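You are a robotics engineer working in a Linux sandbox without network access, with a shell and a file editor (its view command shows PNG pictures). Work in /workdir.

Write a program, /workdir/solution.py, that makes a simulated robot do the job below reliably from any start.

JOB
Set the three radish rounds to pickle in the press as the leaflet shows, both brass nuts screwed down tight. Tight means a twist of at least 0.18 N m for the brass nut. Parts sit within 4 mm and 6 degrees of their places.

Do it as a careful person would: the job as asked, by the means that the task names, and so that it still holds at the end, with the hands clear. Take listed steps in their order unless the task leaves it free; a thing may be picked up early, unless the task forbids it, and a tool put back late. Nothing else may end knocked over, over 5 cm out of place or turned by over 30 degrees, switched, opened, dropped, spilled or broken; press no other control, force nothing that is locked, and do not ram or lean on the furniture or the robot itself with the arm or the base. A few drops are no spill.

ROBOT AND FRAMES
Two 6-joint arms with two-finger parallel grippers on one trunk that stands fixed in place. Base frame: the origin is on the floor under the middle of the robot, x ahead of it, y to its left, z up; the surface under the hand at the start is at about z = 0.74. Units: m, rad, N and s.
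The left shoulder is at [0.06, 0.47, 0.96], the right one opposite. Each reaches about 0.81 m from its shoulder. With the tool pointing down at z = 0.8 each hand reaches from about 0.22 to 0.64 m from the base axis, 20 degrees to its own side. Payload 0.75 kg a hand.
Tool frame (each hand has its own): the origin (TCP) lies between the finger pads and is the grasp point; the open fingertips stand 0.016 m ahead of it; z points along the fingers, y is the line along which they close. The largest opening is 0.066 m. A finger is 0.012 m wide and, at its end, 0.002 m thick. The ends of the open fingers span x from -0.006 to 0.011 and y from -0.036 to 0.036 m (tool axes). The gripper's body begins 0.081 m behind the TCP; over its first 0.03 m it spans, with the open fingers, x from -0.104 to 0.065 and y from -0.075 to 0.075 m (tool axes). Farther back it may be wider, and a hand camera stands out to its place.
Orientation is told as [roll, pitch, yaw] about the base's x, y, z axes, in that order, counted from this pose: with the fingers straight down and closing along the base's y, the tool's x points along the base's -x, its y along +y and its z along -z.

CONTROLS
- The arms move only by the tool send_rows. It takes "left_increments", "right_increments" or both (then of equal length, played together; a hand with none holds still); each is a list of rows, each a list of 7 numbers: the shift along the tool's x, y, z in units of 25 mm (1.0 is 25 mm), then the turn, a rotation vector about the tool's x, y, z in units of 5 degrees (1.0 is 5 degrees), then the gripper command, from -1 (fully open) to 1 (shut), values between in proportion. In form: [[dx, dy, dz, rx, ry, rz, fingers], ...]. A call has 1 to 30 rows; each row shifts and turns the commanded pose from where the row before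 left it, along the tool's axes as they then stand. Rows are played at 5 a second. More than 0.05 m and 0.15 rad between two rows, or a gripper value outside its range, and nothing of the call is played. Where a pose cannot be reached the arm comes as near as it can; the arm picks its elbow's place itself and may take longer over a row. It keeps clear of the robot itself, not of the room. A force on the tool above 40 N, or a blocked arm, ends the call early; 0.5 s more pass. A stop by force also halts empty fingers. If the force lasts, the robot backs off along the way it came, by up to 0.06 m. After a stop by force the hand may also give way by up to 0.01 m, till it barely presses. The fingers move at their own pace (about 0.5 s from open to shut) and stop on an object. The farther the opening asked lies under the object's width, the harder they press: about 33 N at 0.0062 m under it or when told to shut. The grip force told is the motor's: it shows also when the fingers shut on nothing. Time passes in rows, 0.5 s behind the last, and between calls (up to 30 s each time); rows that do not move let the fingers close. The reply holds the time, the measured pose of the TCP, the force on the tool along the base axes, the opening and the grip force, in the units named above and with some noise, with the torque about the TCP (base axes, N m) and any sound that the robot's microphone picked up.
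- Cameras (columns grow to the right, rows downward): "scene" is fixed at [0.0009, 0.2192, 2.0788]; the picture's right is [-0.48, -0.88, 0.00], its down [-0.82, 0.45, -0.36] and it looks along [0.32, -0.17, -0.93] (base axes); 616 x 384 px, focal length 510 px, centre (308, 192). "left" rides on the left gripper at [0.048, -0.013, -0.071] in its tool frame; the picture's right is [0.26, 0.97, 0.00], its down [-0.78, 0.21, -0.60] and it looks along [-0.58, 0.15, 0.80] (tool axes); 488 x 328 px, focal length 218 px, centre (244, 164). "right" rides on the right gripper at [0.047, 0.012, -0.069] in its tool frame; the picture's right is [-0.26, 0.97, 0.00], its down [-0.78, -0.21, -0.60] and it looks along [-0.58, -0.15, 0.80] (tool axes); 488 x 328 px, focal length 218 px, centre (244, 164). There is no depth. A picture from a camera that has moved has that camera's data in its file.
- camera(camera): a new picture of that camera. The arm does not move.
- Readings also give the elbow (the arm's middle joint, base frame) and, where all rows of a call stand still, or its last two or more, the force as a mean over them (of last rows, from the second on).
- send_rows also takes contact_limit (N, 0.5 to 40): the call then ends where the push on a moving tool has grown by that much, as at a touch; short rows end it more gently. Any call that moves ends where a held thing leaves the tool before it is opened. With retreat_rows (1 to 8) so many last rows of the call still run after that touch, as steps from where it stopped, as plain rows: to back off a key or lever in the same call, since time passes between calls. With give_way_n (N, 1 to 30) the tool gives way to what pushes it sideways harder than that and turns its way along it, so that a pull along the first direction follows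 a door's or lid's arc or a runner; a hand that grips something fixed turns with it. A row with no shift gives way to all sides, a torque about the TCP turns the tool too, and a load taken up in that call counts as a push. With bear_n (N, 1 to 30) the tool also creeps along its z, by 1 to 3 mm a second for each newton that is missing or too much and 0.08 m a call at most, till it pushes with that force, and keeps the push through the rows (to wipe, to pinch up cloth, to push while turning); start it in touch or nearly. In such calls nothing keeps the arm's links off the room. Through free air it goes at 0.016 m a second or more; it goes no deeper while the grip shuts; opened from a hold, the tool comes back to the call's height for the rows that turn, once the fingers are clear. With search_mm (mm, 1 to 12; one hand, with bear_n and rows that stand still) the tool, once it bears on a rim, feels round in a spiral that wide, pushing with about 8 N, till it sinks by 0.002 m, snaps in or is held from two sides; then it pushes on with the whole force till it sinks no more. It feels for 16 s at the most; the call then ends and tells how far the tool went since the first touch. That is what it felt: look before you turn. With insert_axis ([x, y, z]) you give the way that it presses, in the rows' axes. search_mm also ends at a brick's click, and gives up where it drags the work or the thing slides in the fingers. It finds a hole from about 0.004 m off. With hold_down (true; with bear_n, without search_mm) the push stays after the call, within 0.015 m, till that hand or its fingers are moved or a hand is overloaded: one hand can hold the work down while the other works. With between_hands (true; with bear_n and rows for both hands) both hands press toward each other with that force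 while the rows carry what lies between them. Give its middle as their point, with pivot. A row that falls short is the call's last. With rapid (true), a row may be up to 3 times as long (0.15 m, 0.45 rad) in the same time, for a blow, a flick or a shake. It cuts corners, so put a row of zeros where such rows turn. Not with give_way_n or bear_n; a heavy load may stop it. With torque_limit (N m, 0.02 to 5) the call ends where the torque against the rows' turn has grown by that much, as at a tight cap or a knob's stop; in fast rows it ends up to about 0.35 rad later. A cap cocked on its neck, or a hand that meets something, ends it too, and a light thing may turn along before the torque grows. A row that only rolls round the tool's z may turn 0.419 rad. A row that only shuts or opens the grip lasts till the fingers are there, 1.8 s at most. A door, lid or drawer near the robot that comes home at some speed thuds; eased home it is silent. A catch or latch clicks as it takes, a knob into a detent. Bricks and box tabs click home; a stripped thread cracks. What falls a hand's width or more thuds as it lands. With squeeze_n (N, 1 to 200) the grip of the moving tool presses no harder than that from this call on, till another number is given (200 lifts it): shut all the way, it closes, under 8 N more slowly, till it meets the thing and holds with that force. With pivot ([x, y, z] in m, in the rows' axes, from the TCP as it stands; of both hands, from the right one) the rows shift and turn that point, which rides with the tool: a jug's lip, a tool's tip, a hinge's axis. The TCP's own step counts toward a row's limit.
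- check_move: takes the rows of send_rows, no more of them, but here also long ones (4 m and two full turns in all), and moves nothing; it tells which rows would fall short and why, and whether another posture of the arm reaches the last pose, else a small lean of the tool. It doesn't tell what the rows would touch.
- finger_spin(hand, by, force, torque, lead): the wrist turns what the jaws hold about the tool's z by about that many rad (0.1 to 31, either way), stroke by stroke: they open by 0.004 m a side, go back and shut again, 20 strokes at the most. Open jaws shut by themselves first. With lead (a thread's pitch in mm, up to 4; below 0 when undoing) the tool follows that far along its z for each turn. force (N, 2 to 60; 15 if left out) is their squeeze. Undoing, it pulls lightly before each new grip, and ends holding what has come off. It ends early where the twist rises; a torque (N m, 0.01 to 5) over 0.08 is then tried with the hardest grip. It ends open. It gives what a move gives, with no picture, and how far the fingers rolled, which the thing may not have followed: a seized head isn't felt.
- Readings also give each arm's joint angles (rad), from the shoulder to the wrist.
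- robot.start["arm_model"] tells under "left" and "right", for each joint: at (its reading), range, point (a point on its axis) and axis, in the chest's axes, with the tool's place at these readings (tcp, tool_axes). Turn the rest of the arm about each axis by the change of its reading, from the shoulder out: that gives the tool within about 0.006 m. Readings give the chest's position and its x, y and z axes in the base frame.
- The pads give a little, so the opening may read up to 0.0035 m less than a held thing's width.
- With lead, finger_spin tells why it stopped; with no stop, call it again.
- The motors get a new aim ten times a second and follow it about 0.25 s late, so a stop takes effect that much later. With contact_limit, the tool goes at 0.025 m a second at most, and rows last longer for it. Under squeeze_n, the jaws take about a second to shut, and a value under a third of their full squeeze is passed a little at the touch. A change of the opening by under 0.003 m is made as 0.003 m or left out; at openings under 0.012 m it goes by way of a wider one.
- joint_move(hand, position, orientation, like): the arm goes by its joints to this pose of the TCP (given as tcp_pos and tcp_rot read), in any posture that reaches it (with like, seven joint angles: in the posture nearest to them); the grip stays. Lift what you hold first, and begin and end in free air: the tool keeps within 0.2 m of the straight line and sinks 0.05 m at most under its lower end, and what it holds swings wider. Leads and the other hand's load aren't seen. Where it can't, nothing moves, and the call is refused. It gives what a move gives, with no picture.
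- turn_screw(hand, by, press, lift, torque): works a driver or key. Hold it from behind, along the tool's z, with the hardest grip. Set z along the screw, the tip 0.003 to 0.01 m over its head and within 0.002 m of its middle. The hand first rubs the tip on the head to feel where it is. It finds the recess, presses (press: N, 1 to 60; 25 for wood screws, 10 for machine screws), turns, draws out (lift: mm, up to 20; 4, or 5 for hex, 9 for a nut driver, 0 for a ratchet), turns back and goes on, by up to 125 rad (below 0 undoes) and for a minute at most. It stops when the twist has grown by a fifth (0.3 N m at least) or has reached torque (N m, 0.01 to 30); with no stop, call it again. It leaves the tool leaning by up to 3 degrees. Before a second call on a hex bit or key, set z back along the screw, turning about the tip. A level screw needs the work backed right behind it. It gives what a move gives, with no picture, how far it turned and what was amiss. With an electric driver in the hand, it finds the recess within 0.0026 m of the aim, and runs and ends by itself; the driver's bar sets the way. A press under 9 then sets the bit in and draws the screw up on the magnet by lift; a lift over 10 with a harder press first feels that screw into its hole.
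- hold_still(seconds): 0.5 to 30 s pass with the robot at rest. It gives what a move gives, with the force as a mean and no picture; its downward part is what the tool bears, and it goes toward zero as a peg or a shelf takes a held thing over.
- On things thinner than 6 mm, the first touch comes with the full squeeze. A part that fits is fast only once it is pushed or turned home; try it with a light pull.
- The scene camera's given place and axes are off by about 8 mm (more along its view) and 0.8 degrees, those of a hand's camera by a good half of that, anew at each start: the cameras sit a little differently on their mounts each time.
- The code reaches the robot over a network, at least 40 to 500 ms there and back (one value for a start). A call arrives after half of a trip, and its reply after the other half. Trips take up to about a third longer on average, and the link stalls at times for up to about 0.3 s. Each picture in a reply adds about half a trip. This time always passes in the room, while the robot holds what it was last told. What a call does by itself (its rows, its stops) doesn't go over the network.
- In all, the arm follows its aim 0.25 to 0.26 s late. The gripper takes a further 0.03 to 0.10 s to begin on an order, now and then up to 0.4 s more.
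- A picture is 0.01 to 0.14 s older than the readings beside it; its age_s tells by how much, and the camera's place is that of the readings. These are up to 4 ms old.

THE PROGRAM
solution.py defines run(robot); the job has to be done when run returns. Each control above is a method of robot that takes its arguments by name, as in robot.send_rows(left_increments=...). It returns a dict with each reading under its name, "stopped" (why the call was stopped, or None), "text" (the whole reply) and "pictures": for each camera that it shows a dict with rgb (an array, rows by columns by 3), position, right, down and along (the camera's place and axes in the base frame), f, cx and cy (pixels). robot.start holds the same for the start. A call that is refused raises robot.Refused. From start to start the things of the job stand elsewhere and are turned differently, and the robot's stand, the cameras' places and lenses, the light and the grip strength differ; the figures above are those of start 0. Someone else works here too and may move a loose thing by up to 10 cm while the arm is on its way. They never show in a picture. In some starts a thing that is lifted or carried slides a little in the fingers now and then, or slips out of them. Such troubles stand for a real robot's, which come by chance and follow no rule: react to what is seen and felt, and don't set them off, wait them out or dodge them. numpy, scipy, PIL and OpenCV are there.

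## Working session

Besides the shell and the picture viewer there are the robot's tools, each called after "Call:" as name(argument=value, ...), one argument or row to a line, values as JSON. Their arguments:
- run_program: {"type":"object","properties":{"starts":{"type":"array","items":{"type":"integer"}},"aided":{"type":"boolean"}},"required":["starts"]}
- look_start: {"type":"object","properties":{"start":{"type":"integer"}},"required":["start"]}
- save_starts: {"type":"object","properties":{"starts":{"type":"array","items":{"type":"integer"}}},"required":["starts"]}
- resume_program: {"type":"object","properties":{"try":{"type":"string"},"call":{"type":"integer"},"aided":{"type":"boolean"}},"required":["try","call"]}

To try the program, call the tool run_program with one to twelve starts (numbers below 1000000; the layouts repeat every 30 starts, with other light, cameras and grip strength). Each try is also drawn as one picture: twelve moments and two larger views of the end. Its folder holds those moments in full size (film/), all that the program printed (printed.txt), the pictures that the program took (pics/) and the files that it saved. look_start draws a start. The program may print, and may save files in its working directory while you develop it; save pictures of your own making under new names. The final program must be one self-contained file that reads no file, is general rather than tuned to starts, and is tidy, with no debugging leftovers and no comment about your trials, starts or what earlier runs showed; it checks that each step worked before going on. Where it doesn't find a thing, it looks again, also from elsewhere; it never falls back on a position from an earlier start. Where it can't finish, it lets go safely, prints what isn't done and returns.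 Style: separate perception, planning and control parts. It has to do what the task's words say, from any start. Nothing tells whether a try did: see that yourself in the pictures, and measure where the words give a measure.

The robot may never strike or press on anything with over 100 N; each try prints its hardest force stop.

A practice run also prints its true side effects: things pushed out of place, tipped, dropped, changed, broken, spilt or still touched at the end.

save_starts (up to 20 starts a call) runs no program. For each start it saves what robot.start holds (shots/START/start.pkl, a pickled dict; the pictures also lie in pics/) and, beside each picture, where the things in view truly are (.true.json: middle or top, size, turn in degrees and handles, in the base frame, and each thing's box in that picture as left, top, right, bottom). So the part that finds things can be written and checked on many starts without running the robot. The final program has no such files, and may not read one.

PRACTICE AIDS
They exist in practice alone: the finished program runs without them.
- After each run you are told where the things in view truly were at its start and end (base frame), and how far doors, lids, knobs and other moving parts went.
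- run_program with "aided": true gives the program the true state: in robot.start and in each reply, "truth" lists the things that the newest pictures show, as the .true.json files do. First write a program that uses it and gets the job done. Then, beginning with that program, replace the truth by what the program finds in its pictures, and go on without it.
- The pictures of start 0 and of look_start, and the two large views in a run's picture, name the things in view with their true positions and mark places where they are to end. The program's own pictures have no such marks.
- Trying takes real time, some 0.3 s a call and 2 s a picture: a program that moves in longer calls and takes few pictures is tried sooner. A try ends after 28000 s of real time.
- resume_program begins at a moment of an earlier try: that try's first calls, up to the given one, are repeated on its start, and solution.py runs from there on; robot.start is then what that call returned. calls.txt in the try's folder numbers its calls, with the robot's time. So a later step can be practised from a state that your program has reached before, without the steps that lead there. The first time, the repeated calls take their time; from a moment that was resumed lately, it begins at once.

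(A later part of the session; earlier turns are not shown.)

View /workdir/tmp/a.png

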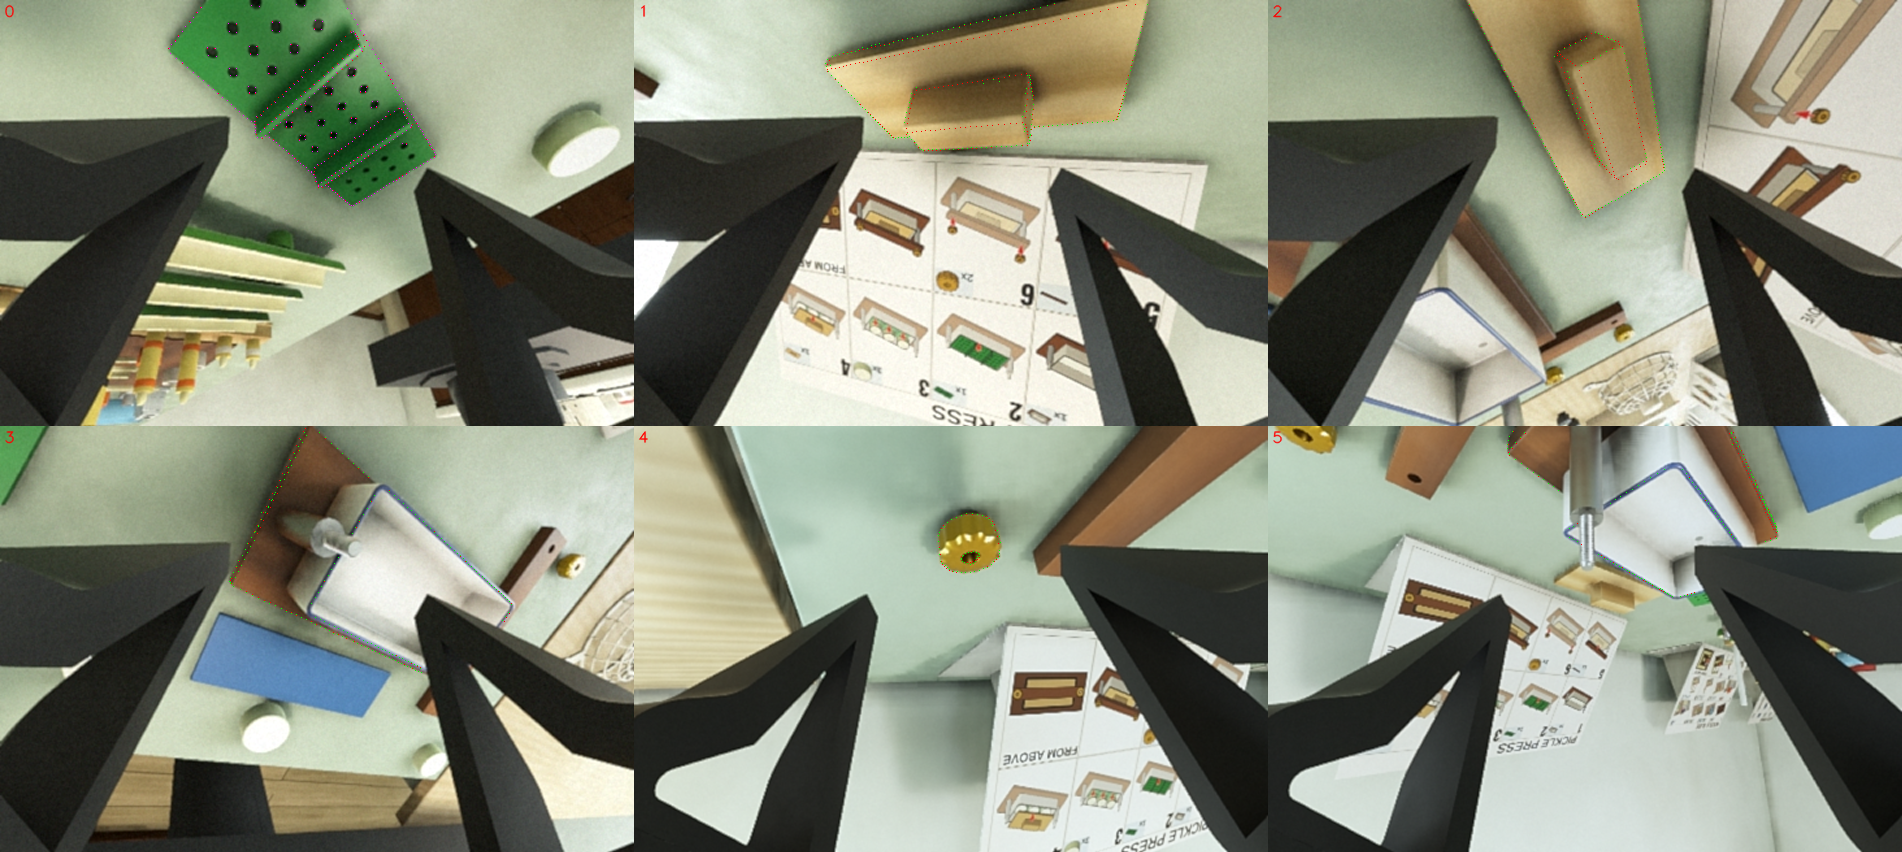

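```bash
cd /workdir; ls; wc -l src/* dev/*; cat src/00_head* src/10_geometry* src/20_parts*
```

```text
__pycache__
dev
pics
runs
shots
solution.py
src
start0
tmp
    15 src/00_head.py
   103 src/10_geometry.py
   172 src/20_parts.py
    87 src/21_robot.py
   238 src/30_fitting.py
   131 src/31_calibration.py
   247 src/32_survey.py
    60 src/40_poses.py
   117 src/41_room.py
    54 src/42_grips.py
   235 src/43_planner.py
   181 src/50_arm.py
    94 src/60_bench.py
   112 src/61_skills.py
    89 src/62_fitting_in.py
    59 src/70_job.py
    36 dev/base0.py
    47 dev/bot1.py
     3 dev/build.sh
    12 dev/c1.py
    16 dev/cal.py
    23 dev/d1.py
    14 dev/data.py
    36 dev/design.py
    14 dev/dims.py
     4 dev/ed.py
    71 dev/fing.py
    73 dev/fit0.py
    42 dev/fmask.py
     4 dev/go.sh
     7 dev/head.py
    10 dev/j1.py
    34 dev/kin0.py
    19 dev/lay.py
    19 dev/lib.py
    28 dev/m1.py
    13 dev/m2.py
    45 dev/p1.py
    71 dev/rec.py
    10 dev/refit.py
    15 dev/s1.py
     8 dev/s2.py
    13 dev/sheet.py
    15 dev/show.py
    25 dev/t1.py
    24 dev/t2.py
    42 dev/t3.py
    20 dev/t4.py
    46 dev/t5.py
    36 dev/t6.py
    14 dev/t7.py
    14 dev/trace.py
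     9 dev/wire.py
  2926 total
"""Assemble the pickle press: grid, three radish rounds, plate, cross bar and two nuts.

The file has five parts: geometry, models, perception, planning and control, and the job,
which strings them together in the order of the leaflet.
"""
import functools
import itertools
import math
from collections import namedtuple

import cv2
import numpy as np
from scipy.spatial.transform import Rotation


# ======================================================================================
# Geometry: poses are 4 x 4 matrices, lengths are in metres
# ======================================================================================

MM = 0.001
UP = np.array([0.0, 0.0, 1.0])
TABLE_Z = 0.74


def rot_y(a):
    c, s = math.cos(a), math.sin(a)
    return np.array([[c, 0.0, s], [0.0, 1.0, 0.0], [-s, 0.0, c]])


def rot_z(a):
    c, s = math.cos(a), math.sin(a)
    return np.array([[c, -s, 0.0], [s, c, 0.0], [0.0, 0.0, 1.0]])


def rot_exp(vector):
    return cv2.Rodrigues(np.array(vector, float))[0]


def rot_log(matrix):
    return Rotation.from_matrix(matrix).as_rotvec()


def pose(position=(0, 0, 0), rotation=np.eye(3)):
    T = np.eye(4)
    T[:3, :3], T[:3, 3] = rotation, position
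    return T


def flat_pose(x, y, yaw, z=TABLE_Z):
    return pose((x, y, z), rot_z(yaw))


def turn_pose(yaw):
    return pose(rotation=rot_z(yaw))


def inverse(T):
    return pose(-T[:3, :3].T @ T[:3, 3], T[:3, :3].T)


def apply(T, points):
    return np.asarray(points) @ T[:3, :3].T + T[:3, 3]


def apply_all(poses, points):
    return points @ poses[:, :3, :3].transpose(0, 2, 1) + poses[:, None, :3, 3]


def shifted(T, offset):
    """One pose or a stack of poses, moved by one offset or a stack of offsets."""
    change = np.zeros((*np.shape(offset)[:-1], 4, 4))
    change[..., :3, 3] = offset
    return T + change


def raised(T, height):
    return shifted(T, height * UP)


def nudged(T, step):
    """T after a shift and a rotation vector, both along its own axes."""
    return T @ pose(step[:3], rot_exp(step[3:6]))


def difference(A, B):
    """The step for which nudged(A, step) is B."""
    D = inverse(A) @ B
    return np.r_[D[:3, 3], rot_log(D[:3, :3])]


def blend(A, B, share):
    return nudged(A, share * difference(A, B))


def yaw_of(T):
    return math.atan2(T[1, 0], T[0, 0])


def tilt_of(T):
    return math.acos(min(1.0, max(-1.0, T[2, 2])))


def wrap(angle, period=2 * math.pi):
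    return (angle + period / 2) % period - period / 2


def unit(vectors):
    vectors = np.asarray(vectors, float)
    return vectors / np.maximum(np.linalg.norm(vectors, axis=-1, keepdims=True), 1e-12)


def heading(angle):
    return np.array([math.cos(angle), math.sin(angle), 0.0])


def spread(shift_mm, turn_deg):
    """Covariance of a pose, along its own axes, from its standard deviations."""
    return np.diag(np.r_[np.ones(3) * shift_mm * MM, np.radians(np.ones(3) * turn_deg)] ** 2)


# ======================================================================================
# Models: the parts (sizes in mm, origin in the middle of the underside, x lengthwise)
# ======================================================================================

# Kinds of edge: of a block, of a drum, of a patch, of one that shows only from near, and a line.
CORNER, OUTLINE, MARK, FINE_MARK, RIDGE = range(5)

# A cue is a weighted sum of log colours, clipped to a range, that is high on the thing.
CUES = {
    "blue": ((-0.5, -0.5, 1.0), -0.3, 1.0),
    "brown": ((1.0, -1.0, 0.0), 0.0, 0.5),
    "green": ((-0.5, 1.0, -0.5), 0.1, 0.7),
    "bright green": ((-0.36, 1.14, -0.43), 1.5, 3.0),
    "tan": ((1.0, -0.3, -0.7), 0.03, 0.5),
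    "gold": ((0.5, 0.3, -0.8), 0.2, 1.0),
    "white": ((0.3, 0.0, 1.2), 5.0, 9.0),
    "light": ((0.4, 0.4, 0.2), 0.0, 9.0),
    "dark": ((-0.4, -0.4, -0.2), -9.0, 0.0),
}
CUE_NAMES = list(CUES)
SLAB_AXES = np.array([[1, 0, 0], [0, 1, 0], [0, 0, 1], [1, 1, 0], [1, -1, 0]], float)
SLAB_AXES /= np.linalg.norm(SLAB_AXES, axis=1, keepdims=True)


def rectangle(length, width, spacing, margin=1.5):
    """Points round a rectangle, and their outward normals."""
    points, normals = [], []
    for (nx, ny), (reach, span) in zip(((1, 0), (0, 1), (-1, 0), (0, -1)),
                                       itertools.cycle(((length, width), (width, length)))):
        run = max(span / 2 - margin, 0)
        for along in np.linspace(-run, run, 1 + round(2 * run / spacing)):
            points.append((nx * reach / 2 - ny * along, ny * reach / 2 + nx * along, 0))
            normals.append((nx, ny, 0))
    return np.array(points, float), np.array(normals, float)


def circle(diameter, count):
    normals = np.array([heading(2 * math.pi * k / count) for k in range(count)])
    return normals * diameter / 2, normals


class Shape:
    """Upright blocks and drums, with the edges by which a camera can place them."""

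    def __init__(self, name, symmetry):
        self.name = name
        self.symmetry = symmetry  # turn about z that leaves it the same; 0 if it is round
        self.centres, self.slabs, self.footprints, self._edges = [], [], [], []

    def line(self, points, tangents, face, other, cue, kind, solid=-1):
        tags = np.tile([CUE_NAMES.index(cue), kind, solid], (len(points), 1))
        columns = np.broadcast_arrays(points * MM, tangents, face, other)
        self._edges.append(np.hstack([*columns, tags]))

    def _solid(self, at, height, slabs, corners, walls, ring, cue, kind):
        at, index = np.array(at, float), len(self.centres)
        self.centres.append((at + UP * height / 2) * MM)
        self.slabs.append(np.array(slabs) * MM)
        self.footprints.append(np.vstack([corners + at, corners + at + UP * height]) * MM)
        if cue is None:
            return
        points, normals = ring
        for level, face in ((0, -UP), (height, UP)):
            self.line(points + at + UP * level, np.cross(UP, normals), face, normals, cue, kind, index)
        rise = np.arange(2.5, height - 2, 3.5)[:, None] * UP
        for k, corner in enumerate(corners):
            self.line(corner + at + rise, UP, walls[k], walls[(k + 1) % len(walls)], cue, kind, index)

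    def block(self, at, length, width, height, cue=None, spacing=4):
        corners = np.array([[1, 1, 0], [-1, 1, 0], [-1, -1, 0], [1, -1, 0]]) * [length, width, 0]
        slabs = length / 2, width / 2, height / 2, length + width, length + width
        self._solid(at, height, slabs, corners / 2, circle(1, 4)[1],
                    rectangle(length, width, spacing), cue, CORNER)

    def drum(self, at, diameter, height, cue=None):
        ring = circle(diameter, 36)
        corners = ring[0] @ rot_z(math.pi / 36).T
        slabs = np.array([diameter, diameter, height, diameter, diameter]) / 2
        self._solid(at, height, slabs, corners, ring[1], ring, cue, OUTLINE)

    def patch(self, at, ring, cue, kind=MARK):
        """The border of a level patch on the first solid; the cue falls along the ring's normals."""
        self.line(ring[0] + at, np.cross(UP, ring[1]), UP, ring[1], cue, kind, 0)

    def top_at(self, point):
        """Height of the highest broad face over a point; 0 beside the shape."""
        within = (np.abs(point - self.centres) < self.slabs[:, :3])[:, :2].all(1)
        within &= self.slabs[:, :2].min(1) > 0.008
        return max((self.centres[:, 2] + self.slabs[:, 2])[within], default=0.0)

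    def finish(self):
        table = np.vstack(self._edges)
        self.point, self.tangent, self.face, self.other = np.split(table[:, :12], 4, axis=1)
        self.cue, self.kind, self.solid = table[:, 12:].astype(int).T
        self.centres, self.slabs = np.array(self.centres), np.array(self.slabs)
        self.corners = np.vstack(self.footprints) if self.footprints else self.point
        self.size = np.r_[np.ptp(self.corners[:, :2], axis=0), self.corners[:, 2].max()]
        return self


def tub_shape():
    shape = Shape("tub", math.pi)
    shape.block((0, 0, 0), 250, 116, 14, "brown", spacing=5)
    shape.block((0, 0, 14), 171, 82, 8)
    for side in (-1, 1):
        shape.block((0, side * 43, 14), 178, 3.5, 52)
        shape.block((side * 87.3, 0, 14), 3.5, 89, 52)
        shape.drum((side * 107, 0, 14), 18, 71)
        shape.drum((side * 107, 0, 85), 8, 33)
    points, normals = rectangle(174.1, 85.5, 4, margin=7)
    shape.line(points + UP * 65.5, np.cross(UP, normals), UP, normals, "blue", RIDGE)
    return shape.finish()


def grid_shape():
    shape = Shape("grid", math.pi)
    shape.block((0, 0, 0), 166, 78, 5, "green", spacing=3)
    for side in (-1, 1):
        shape.block((side * 28, 0, 5), 4, 72, 18, "green", spacing=3)
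    points, normals = circle(5, 4)
    for bay, x, y in itertools.product((-56, 0, 56), (-13, 0, 13), (-24, -8, 8, 24)):
        shape.patch((bay + x, y, 5), (points, -normals), "bright green", FINE_MARK)
    return shape.finish()


def radish_shape():
    shape = Shape("radish round", 0)
    shape.drum((0, 0, 0), 46, 22)
    shape.patch((0, 0, 22), circle(44.4, 48), "white")
    return shape.finish()


def plate_shape():
    shape = Shape("plate", math.pi)
    shape.block((0, 0, 0), 164, 76, 10, "tan", spacing=3)
    shape.block((0, 0, 10), 70, 22, 30, "tan", spacing=3)
    return shape.finish()


def bar_shape():
    shape = Shape("bar", math.pi)
    shape.block((0, 0, 0), 250, 32, 16, "brown", spacing=3)
    for side in (-1, 1):
        shape.patch((side * 107, 0, 16), circle(9.5, 16), "dark")
    return shape.finish()


def nut_shape():
    shape = Shape("nut", 0)
    shape.drum((0, 0, 5.5), 27.4, 12.5, "gold")
    shape.patch((0, 0, 18), circle(8.8, 20), "dark")
    return shape.finish()


def post_shape():
    shape = Shape("post", 0)
    shape.drum((0, 0, 14), 18, 71, "light")
    return shape.finish()


def board_shape():
    shape = Shape("cutting board", math.pi)
    shape.block((0, 0, 0), 200, 66, 6, "blue")
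    return shape.finish()


TUB, GRID, RADISH, PLATE = tub_shape(), grid_shape(), radish_shape(), plate_shape()
BAR, NUT, POST, BOARD = bar_shape(), nut_shape(), post_shape(), board_shape()
POST_X = 107 * MM
POST_PLACES = [pose((side * POST_X, 0, 0)) for side in (-1, 1)]
```

```bash
cd /workdir; cat src/21_robot* src/30_fitting*
```

```text
# ======================================================================================
# Models: the arms, the grippers and their cameras
# ======================================================================================

SIDE = {"left": -1.0, "right": 1.0}
SHOULDER = {hand: np.array([0.06, -0.47 * side, 0.96]) for hand, side in SIDE.items()}
UPPER_ARM, ELBOW_SET, FOREARM, HAND_LENGTH = 0.3, 0.06, 0.3, 0.2
POINTING_DOWN = np.diag([-1.0, 1.0, -1.0])
FULL_OPENING = 0.066
FINGERTIP = 0.016


def camera_mount(position_mm, right, along):
    right, along = unit(right), unit(along)
    down = unit(np.cross(along, right))
    return pose(np.array(position_mm) * MM, np.c_[np.cross(down, along), down, along])


CAMERA_MOUNT = {
    "left": camera_mount((48.0, -12.8, -71.6), (0.256, 0.967, 0), (-0.577, 0.153, 0.803)),
    "right": camera_mount((48.0, 12.8, -71.6), (-0.256, 0.967, 0), (-0.577, -0.153, 0.803)),
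}

# Two convex hulls that cover a finger; y counts outward from its pad.
FINGER_HULLS = [
    np.array([[8, 1.5, 19.4], [-3.2, 1.5, 19.4], [26, 1.5, -55], [26, 23, -55],
              [-16, 1.5, -55], [-16, 23, -55]]) * MM,
    np.array([[-3, 4, -15], [-2, 22, -26], [25, 2, -46], [27, 25, -46], [29, 2, -51],
              [29, 21, -70], [-29, 8, -53], [-30, 26, -66]]) * MM,
]


def forward(hand, q):
    """Pose of the tool at the six joint angles."""
    s = SIDE[hand]
    R = rot_z(s * q[0]) @ rot_y(q[1])
    position = SHOULDER[hand] + R @ [ELBOW_SET, 0.0, UPPER_ARM]
    R = R @ rot_y(q[2])
    position = position + FOREARM * R[:, 2]
    R = R @ rot_z(s * q[3]) @ rot_y(q[4]) @ rot_z(s * q[5])
    return pose(position + HAND_LENGTH * R[:, 2], R)


def wrist_of(T):
    return T[..., :3, 3] - HAND_LENGTH * T[..., :3, 2]


def joints_for(hand, T):
    """Joint angles for one pose or a stack of poses; beyond reach the arm is straight."""
    x, y, z = np.moveaxis(wrist_of(T) - SHOULDER[hand], -1, 0)
    upper, offset = math.hypot(UPPER_ARM, ELBOW_SET), math.atan2(ELBOW_SET, UPPER_ARM)
    cosine = (x * x + y * y + z * z - upper ** 2 - FOREARM ** 2) / (2 * upper * FOREARM)
    bend = np.arccos(np.clip(cosine, -1, 1))
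    q1 = np.arctan2(y, x)
    q2 = (np.arctan2(np.hypot(x, y), z) - offset
          - np.arctan2(FOREARM * np.sin(bend), upper + FOREARM * np.cos(bend)))
    q3 = bend + offset
    c1, s1, c2, s2 = np.cos(q1), np.sin(q1), np.cos(q2 + q3), np.sin(q2 + q3)
    undo = np.array([[c1 * c2, s1 * c2, -s2], [-s1, c1, 0 * c1], [c1 * s2, s1 * s2, c2]])
    M = np.moveaxis(undo, (0, 1), (-2, -1)) @ T[..., :3, :3]
    q4 = np.arctan2(M[..., 1, 2], M[..., 0, 2])
    q5 = np.arccos(np.clip(M[..., 2, 2], -1, 1))
    q6 = np.arctan2(M[..., 2, 1], -M[..., 2, 0])
    s = SIDE[hand]
    return np.stack([s * q1, q2, q3, s * q4, q5, s * q6], axis=-1)


def read_pose(reply, hand):
    turn = Rotation.from_euler("xyz", reply[hand + "_tcp_rot"]).as_matrix()
    return pose(reply[hand + "_tcp_pos"], turn @ POINTING_DOWN)


def finger_shape(opening):
    """Three edges of each finger that stand against the background, in the tool frame."""
    shape = Shape("fingers", 0)
    run = np.linspace(3, 32, 14)[:, None]
    for side in (-1, 1):
        pad = side * (opening / MM / 2 + 1.57)
        front, back = np.array([7.83, pad - side * 0.75, 19.4]), np.array([-3.18, pad, 19.4])
        for points, way, outward in (
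                (front + run * [0.243, side * 0.299, -1], (0.243, side * 0.299, -1), (1, side, 0.3)),
                (back + run * [-0.172, 0, -1], (-0.172, 0, -1), (-1, -side, 0.3)),
                (back + np.linspace(2, 9, 6)[:, None] * [1, 0, 0], (1, 0, 0), (0, -side, 1))):
            shape.line(points, unit(way), -UP, unit(outward), "dark", MARK)
    return shape.finish()


# ======================================================================================
# Perception: fitting a shape to the edges in a picture
# ======================================================================================

NEAR = 0.2
Matches = namedtuple("Matches", "index pixel normal worth crease tried")
Sighting = namedtuple("Sighting", "pose support count matches")


def sample(image, pixels):
    pixels = pixels.astype(np.float32)
    return cv2.remap(image, pixels[..., 0], pixels[..., 1], cv2.INTER_LINEAR,
                     borderMode=cv2.BORDER_REPLICATE)


class Picture:
    """A picture with the place and lens of its camera."""

    def __init__(self, rgb, place, lens):
        self.rgb = np.asarray(rgb, np.float32)
        self.place, self.lens = place, np.array(lens, float)
        self.blocked = np.zeros(self.rgb.shape[:2], np.uint8)
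        self.blocked[:2], self.blocked[-2:], self.blocked[:, :2], self.blocked[:, -2:] = 1, 1, 1, 1
        self._logs, self._cues = np.log(self.rgb + 8), {}

    def cue(self, name):
        if name not in self._cues:
            weights, low, high = CUES[name]
            self._cues[name] = np.clip(self._logs @ np.float32(weights), low, high)
        return self._cues[name]

    def pixels(self, points):
        """Pixels of points that are given along the camera's axes."""
        return points[..., :2] / np.maximum(points[..., 2:], 0.002) * self.lens[0] + self.lens[1:]

    def project(self, T, points):
        return self.pixels(apply(inverse(self.place) @ T, points))

    def block(self, T, hulls, margin):
        """Leave out the part of the picture that these convex hulls cover."""
        for hull in hulls:
            outline = cv2.convexHull(np.clip(self.project(T, hull), -9000, 9000).astype(np.int32))
            cv2.fillConvexPoly(self.blocked, outline, 1)
            cv2.polylines(self.blocked, [outline], True, 1, 2 * margin)

    def is_clear(self, pixels):
        return sample(self.blocked, pixels.reshape(1, -1, 2)).reshape(pixels.shape[:-1]) == 0


def crossings(shape, origin, targets):
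    """Where rays from origin (0) through targets (1) enter and leave each solid."""
    start = (origin - shape.centres) @ SLAB_AXES.T
    pace = ((targets - origin) @ SLAB_AXES.T)[:, None] + 1e-12
    first, second = (-shape.slabs - start) / pace, (shape.slabs - start) / pace
    return np.minimum(first, second).max(2), np.maximum(first, second).min(2)


def visible_edges(picture, shape, T, others):
    """Indices of the edge points that the picture should show, and which of them are creases.

    A crease has the thing itself on both sides.
    """
    view = inverse(T) @ picture.place
    eye = view[:3, 3]
    sight = unit(eye - shape.point)
    facing, other = (shape.face * sight).sum(1), (shape.other * sight).sum(1)
    creases = (shape.kind == CORNER) & (np.minimum(facing, other) > 0.08)
    seen = np.where(shape.kind <= OUTLINE, facing * other < 0, facing > 0.15) | creases
    depth = (shape.point - eye) @ view[:3, 2]
    seen &= (depth > 0.02) & ((depth < NEAR) | (shape.kind != FINE_MARK))
    index = np.flatnonzero(seen & picture.is_clear(picture.project(T, shape.point)))
    if len(shape.centres) and len(index):
        enter, leave = crossings(shape, eye, shape.point[index] + 0.0005 * shape.face[index])
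        hits = (enter < leave) & (leave > 0) & (np.arange(len(shape.centres)) != shape.solid[index, None])
        creases[index] |= hits.any(1) & (shape.kind[index] <= OUTLINE)
        index = index[~(hits & (enter < 0.99)).any(1)]
    index = index[~creases[index] | (depth[index] < 2 * NEAR)]
    for other_shape, other_pose in others:
        relative = inverse(other_pose) @ T
        enter, leave = crossings(other_shape, apply(relative, eye),
                                 apply(relative, shape.point[index]))
        index = index[~((enter < leave) & (leave > 0) & (enter < 0.97)).any(1)]
    return index, creases[index]


def telling_edges(picture, shape, T, others):
    index, creases = visible_edges(picture, shape, T, others)
    return index[~creases]


def edge_frames(picture, shape, T, index):
    """Pixels of edge points, and the directions in which they lead off the thing."""
    points = shape.point[index]
    pixels = picture.project(T, points)
    along = unit(picture.project(T, points + 1e-4 * shape.tangent[index]) - pixels)
    outward = shape.other[index] + shape.face[index] * (shape.kind[index, None] <= OUTLINE)
    normals = along[:, ::-1] * [-1, 1]
    flip = ((picture.project(T, points + 1e-4 * outward) - pixels) * normals).sum(1) < 0
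    return pixels, np.where(flip[:, None], -normals, normals)


def edge_jacobian(picture, T, points, normals):
    """How far edge points move across their edges (pixels) when T is nudged."""
    relative = inverse(picture.place) @ T
    seen = apply(relative, points)
    depth = np.maximum(seen[:, 2:], 0.002)
    pull = np.c_[normals, -(normals * seen[:, :2]).sum(1, keepdims=True) / depth]
    pull = pull * picture.lens[0] / depth @ relative[:3, :3]
    return np.c_[pull, np.cross(points, pull)]


def smoothed(profiles, sigma):
    return cv2.GaussianBlur(profiles, (int(sigma * 6) | 1, 1), sigma, borderType=cv2.BORDER_REPLICATE)


def edge_profiles(picture, shape, index, pixels, normals, steps):
    """Along a line across each edge point: its cue's strength, plain contrast, and the colours."""
    lines = pixels[:, None] + steps[:, None] * normals[:, None]
    aside = (normals[:, ::-1] * [-1.2, 1.2])[:, None]

    def read(image, rows):
        return sum(sample(image, lines[rows] + k * aside[rows]) for k in (-1, 0, 1)) / 3

    def fall(values):
        return -5 * np.gradient(smoothed(values, 1.6), axis=1)

    ridges, strength = shape.kind[index, None] == RIDGE, np.zeros(lines.shape[:2], np.float32)
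    for cue in np.unique(shape.cue[index]):
        rows = shape.cue[index] == cue
        values = read(picture.cue(CUE_NAMES[cue]), rows)
        strength[rows] = np.where(ridges[rows], 2 * (smoothed(values, 2.5) - smoothed(values, 7)), fall(values))
    colours = read(picture.rgb, slice(None))
    contrast = np.linalg.norm(fall(np.log(colours + 20)), axis=2)
    clear = cv2.dilate(sample(picture.blocked, lines), np.ones((1, 5), np.uint8)) == 0
    return strength * clear, contrast * clear, colours


def peak_merits(strength, least, offsets):
    """Peaks of the profiles, the strong and the near ones first; offsets are in standard deviations."""
    peaks = (strength >= np.roll(strength, 1, 1)) & (strength >= np.roll(strength, -1, 1))
    peaks &= (strength > least) & (np.abs(offsets) <= 2.5)
    return peaks * np.sqrt(np.abs(strength)) * np.exp(-0.25 * offsets ** 2)


def match_edges(picture, shape, T, covariance, others):
    """Look across each visible edge point, as far as the pose is in doubt, for its edge.

    Where glare or shade hides the thing's colour, any sharp edge will do, but is worth less.
    """
    index, creases = visible_edges(picture, shape, T, others)
    if not len(index):
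        return Matches(index, np.zeros((0, 2)), np.zeros((0, 2)), np.zeros(0), creases, 0)
    pixels, normals = edge_frames(picture, shape, T, index)
    J = edge_jacobian(picture, T, shape.point[index], normals)
    doubt = np.clip(np.sqrt(((J @ covariance) * J).sum(1)), 1.0, 12.0)[:, None]
    half = int(5 * doubt.max()) + 10
    steps = np.arange(-half, half + 1) * 0.5
    strength, contrast, colours = edge_profiles(picture, shape, index, pixels, normals, steps)
    merit = peak_merits(strength, 0.07, steps / doubt)
    typical = merit.any(1) & ~creases
    contrast *= creases[:, None] | (strength > -0.07) & (shape.kind[index, None] != RIDGE)
    merit = np.where(typical[:, None], merit, peak_merits(contrast, 0.18, steps / doubt))
    rows = np.flatnonzero(merit.any(1))
    around = (rows[:, None], merit[rows].argmax(1)[:, None] + np.arange(-4, 5))
    # A step lies where the colour changes fastest, a ridge where the cue is strongest.
    colours, strength = colours[around], strength[around]
    jump = colours[:, -2:].mean(1) - colours[:, :2].mean(1)
    change = np.gradient((colours * jump[:, None]).sum(2), axis=1)
    weights = np.where(shape.kind[index[rows], None] == RIDGE, strength, change)
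    weights = np.maximum(weights - 0.3 * weights.max(1, keepdims=True), 1e-6)
    offsets = (weights * steps[around[1]]).sum(1) / weights.sum(1)
    found = pixels[rows] + offsets[:, None] * normals[rows]
    return Matches(index[rows], found, normals[rows], np.where(typical[rows], 1.0, 0.6),
                   creases[rows], (~creases).sum())


def misfit(picture, shape, T, matches):
    gaps = picture.project(T, shape.point[matches.index]) - matches.pixel
    return (gaps * matches.normal).sum(1)


def refine(picture, shape, T, prior, covariance, others, doubt):
    """Pull T onto the edges, with a search that narrows from doubt down to a pixel."""
    stiffness = np.linalg.inv(covariance)
    for share in (1.0, 0.6, 0.35, 0.2, 0.1, 0.03, 0.0):
        matches = match_edges(picture, shape, T, doubt * share ** 2, others)
        points = shape.point[matches.index]
        for _ in range(3):
            J = edge_jacobian(picture, T, points, matches.normal)
            gaps = misfit(picture, shape, T, matches)
            scale = 0.6 + 0.7 * share * np.sqrt(((J @ doubt) * J).sum(1)).clip(0, 12)
            weights = matches.worth ** 2 / (scale ** 2 + gaps ** 2)
            information = J.T @ (J * weights[:, None])
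            pull = J.T @ (weights * gaps) + stiffness @ difference(prior, T)
            T = nudged(T, -np.linalg.solve(information + stiffness, pull))
    worth = matches.worth * (np.abs(misfit(picture, shape, T, matches)) < 1.3)
    return Sighting(T, worth[~matches.crease].sum() / max(matches.tried, 1), worth.sum(), matches)


def likely_poses(picture, shape, prior, covariance, others, keep):
    """Among many poses drawn round the prior, those under which most edges show."""
    index = telling_edges(picture, shape, prior, others)
    if len(index) < 8:
        return []
    index = index[::1 + len(index) // 90]
    _, normals = edge_frames(picture, shape, prior, index)
    steps = np.random.default_rng(0).multivariate_normal(np.zeros(6), covariance, 4000) * 1.2
    turns = Rotation.from_rotvec(steps[:, 3:]).as_matrix()
    pixels = picture.project(prior, shape.point[index] @ turns.transpose(0, 2, 1) + steps[:, None, :3])
    scores = np.zeros(pixels.shape[:2])
    for cue, kind in set(zip(shape.cue[index], shape.kind[index] == RIDGE)):
        columns = (shape.cue[index] == cue) & ((shape.kind[index] == RIDGE) == kind)
        image = cv2.GaussianBlur(picture.cue(CUE_NAMES[cue]), (0, 0), 2.5)
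        at, across = pixels[:, columns], 4 * normals[columns]
        inner, outer = sample(image, at - across), sample(image, at + across)
        rise = 4 * (sample(image, at) - (inner + outer) / 2) if kind else inner - outer
        scores[:, columns] = np.clip(rise, -0.1, 0.2)
    totals = (scores * (sample(picture.blocked, pixels) == 0)).sum(1)
    chosen = []
    for k in np.argsort(-totals)[:200]:
        if len(chosen) < keep and all(np.abs(pixels[k] - pixels[j]).mean() > 4 for j in chosen):
            chosen.append(k)
    return [nudged(prior, steps[k]) for k in chosen]


def fit(picture, shape, prior, covariance, others=(), tries=3):
    """The pose near the prior that the picture supports best."""
    sightings = [refine(picture, shape, prior, prior, covariance, others, covariance)]
    for T in likely_poses(picture, shape, prior, covariance, others, tries):
        sightings.append(refine(picture, shape, T, prior, covariance, others, covariance / 6))

    def merit(sighting):
        step = difference(prior, sighting.pose)
        return sighting.count * (0.5 + sighting.support) - step @ np.linalg.solve(covariance, step)

    return max(sightings, key=merit)
```

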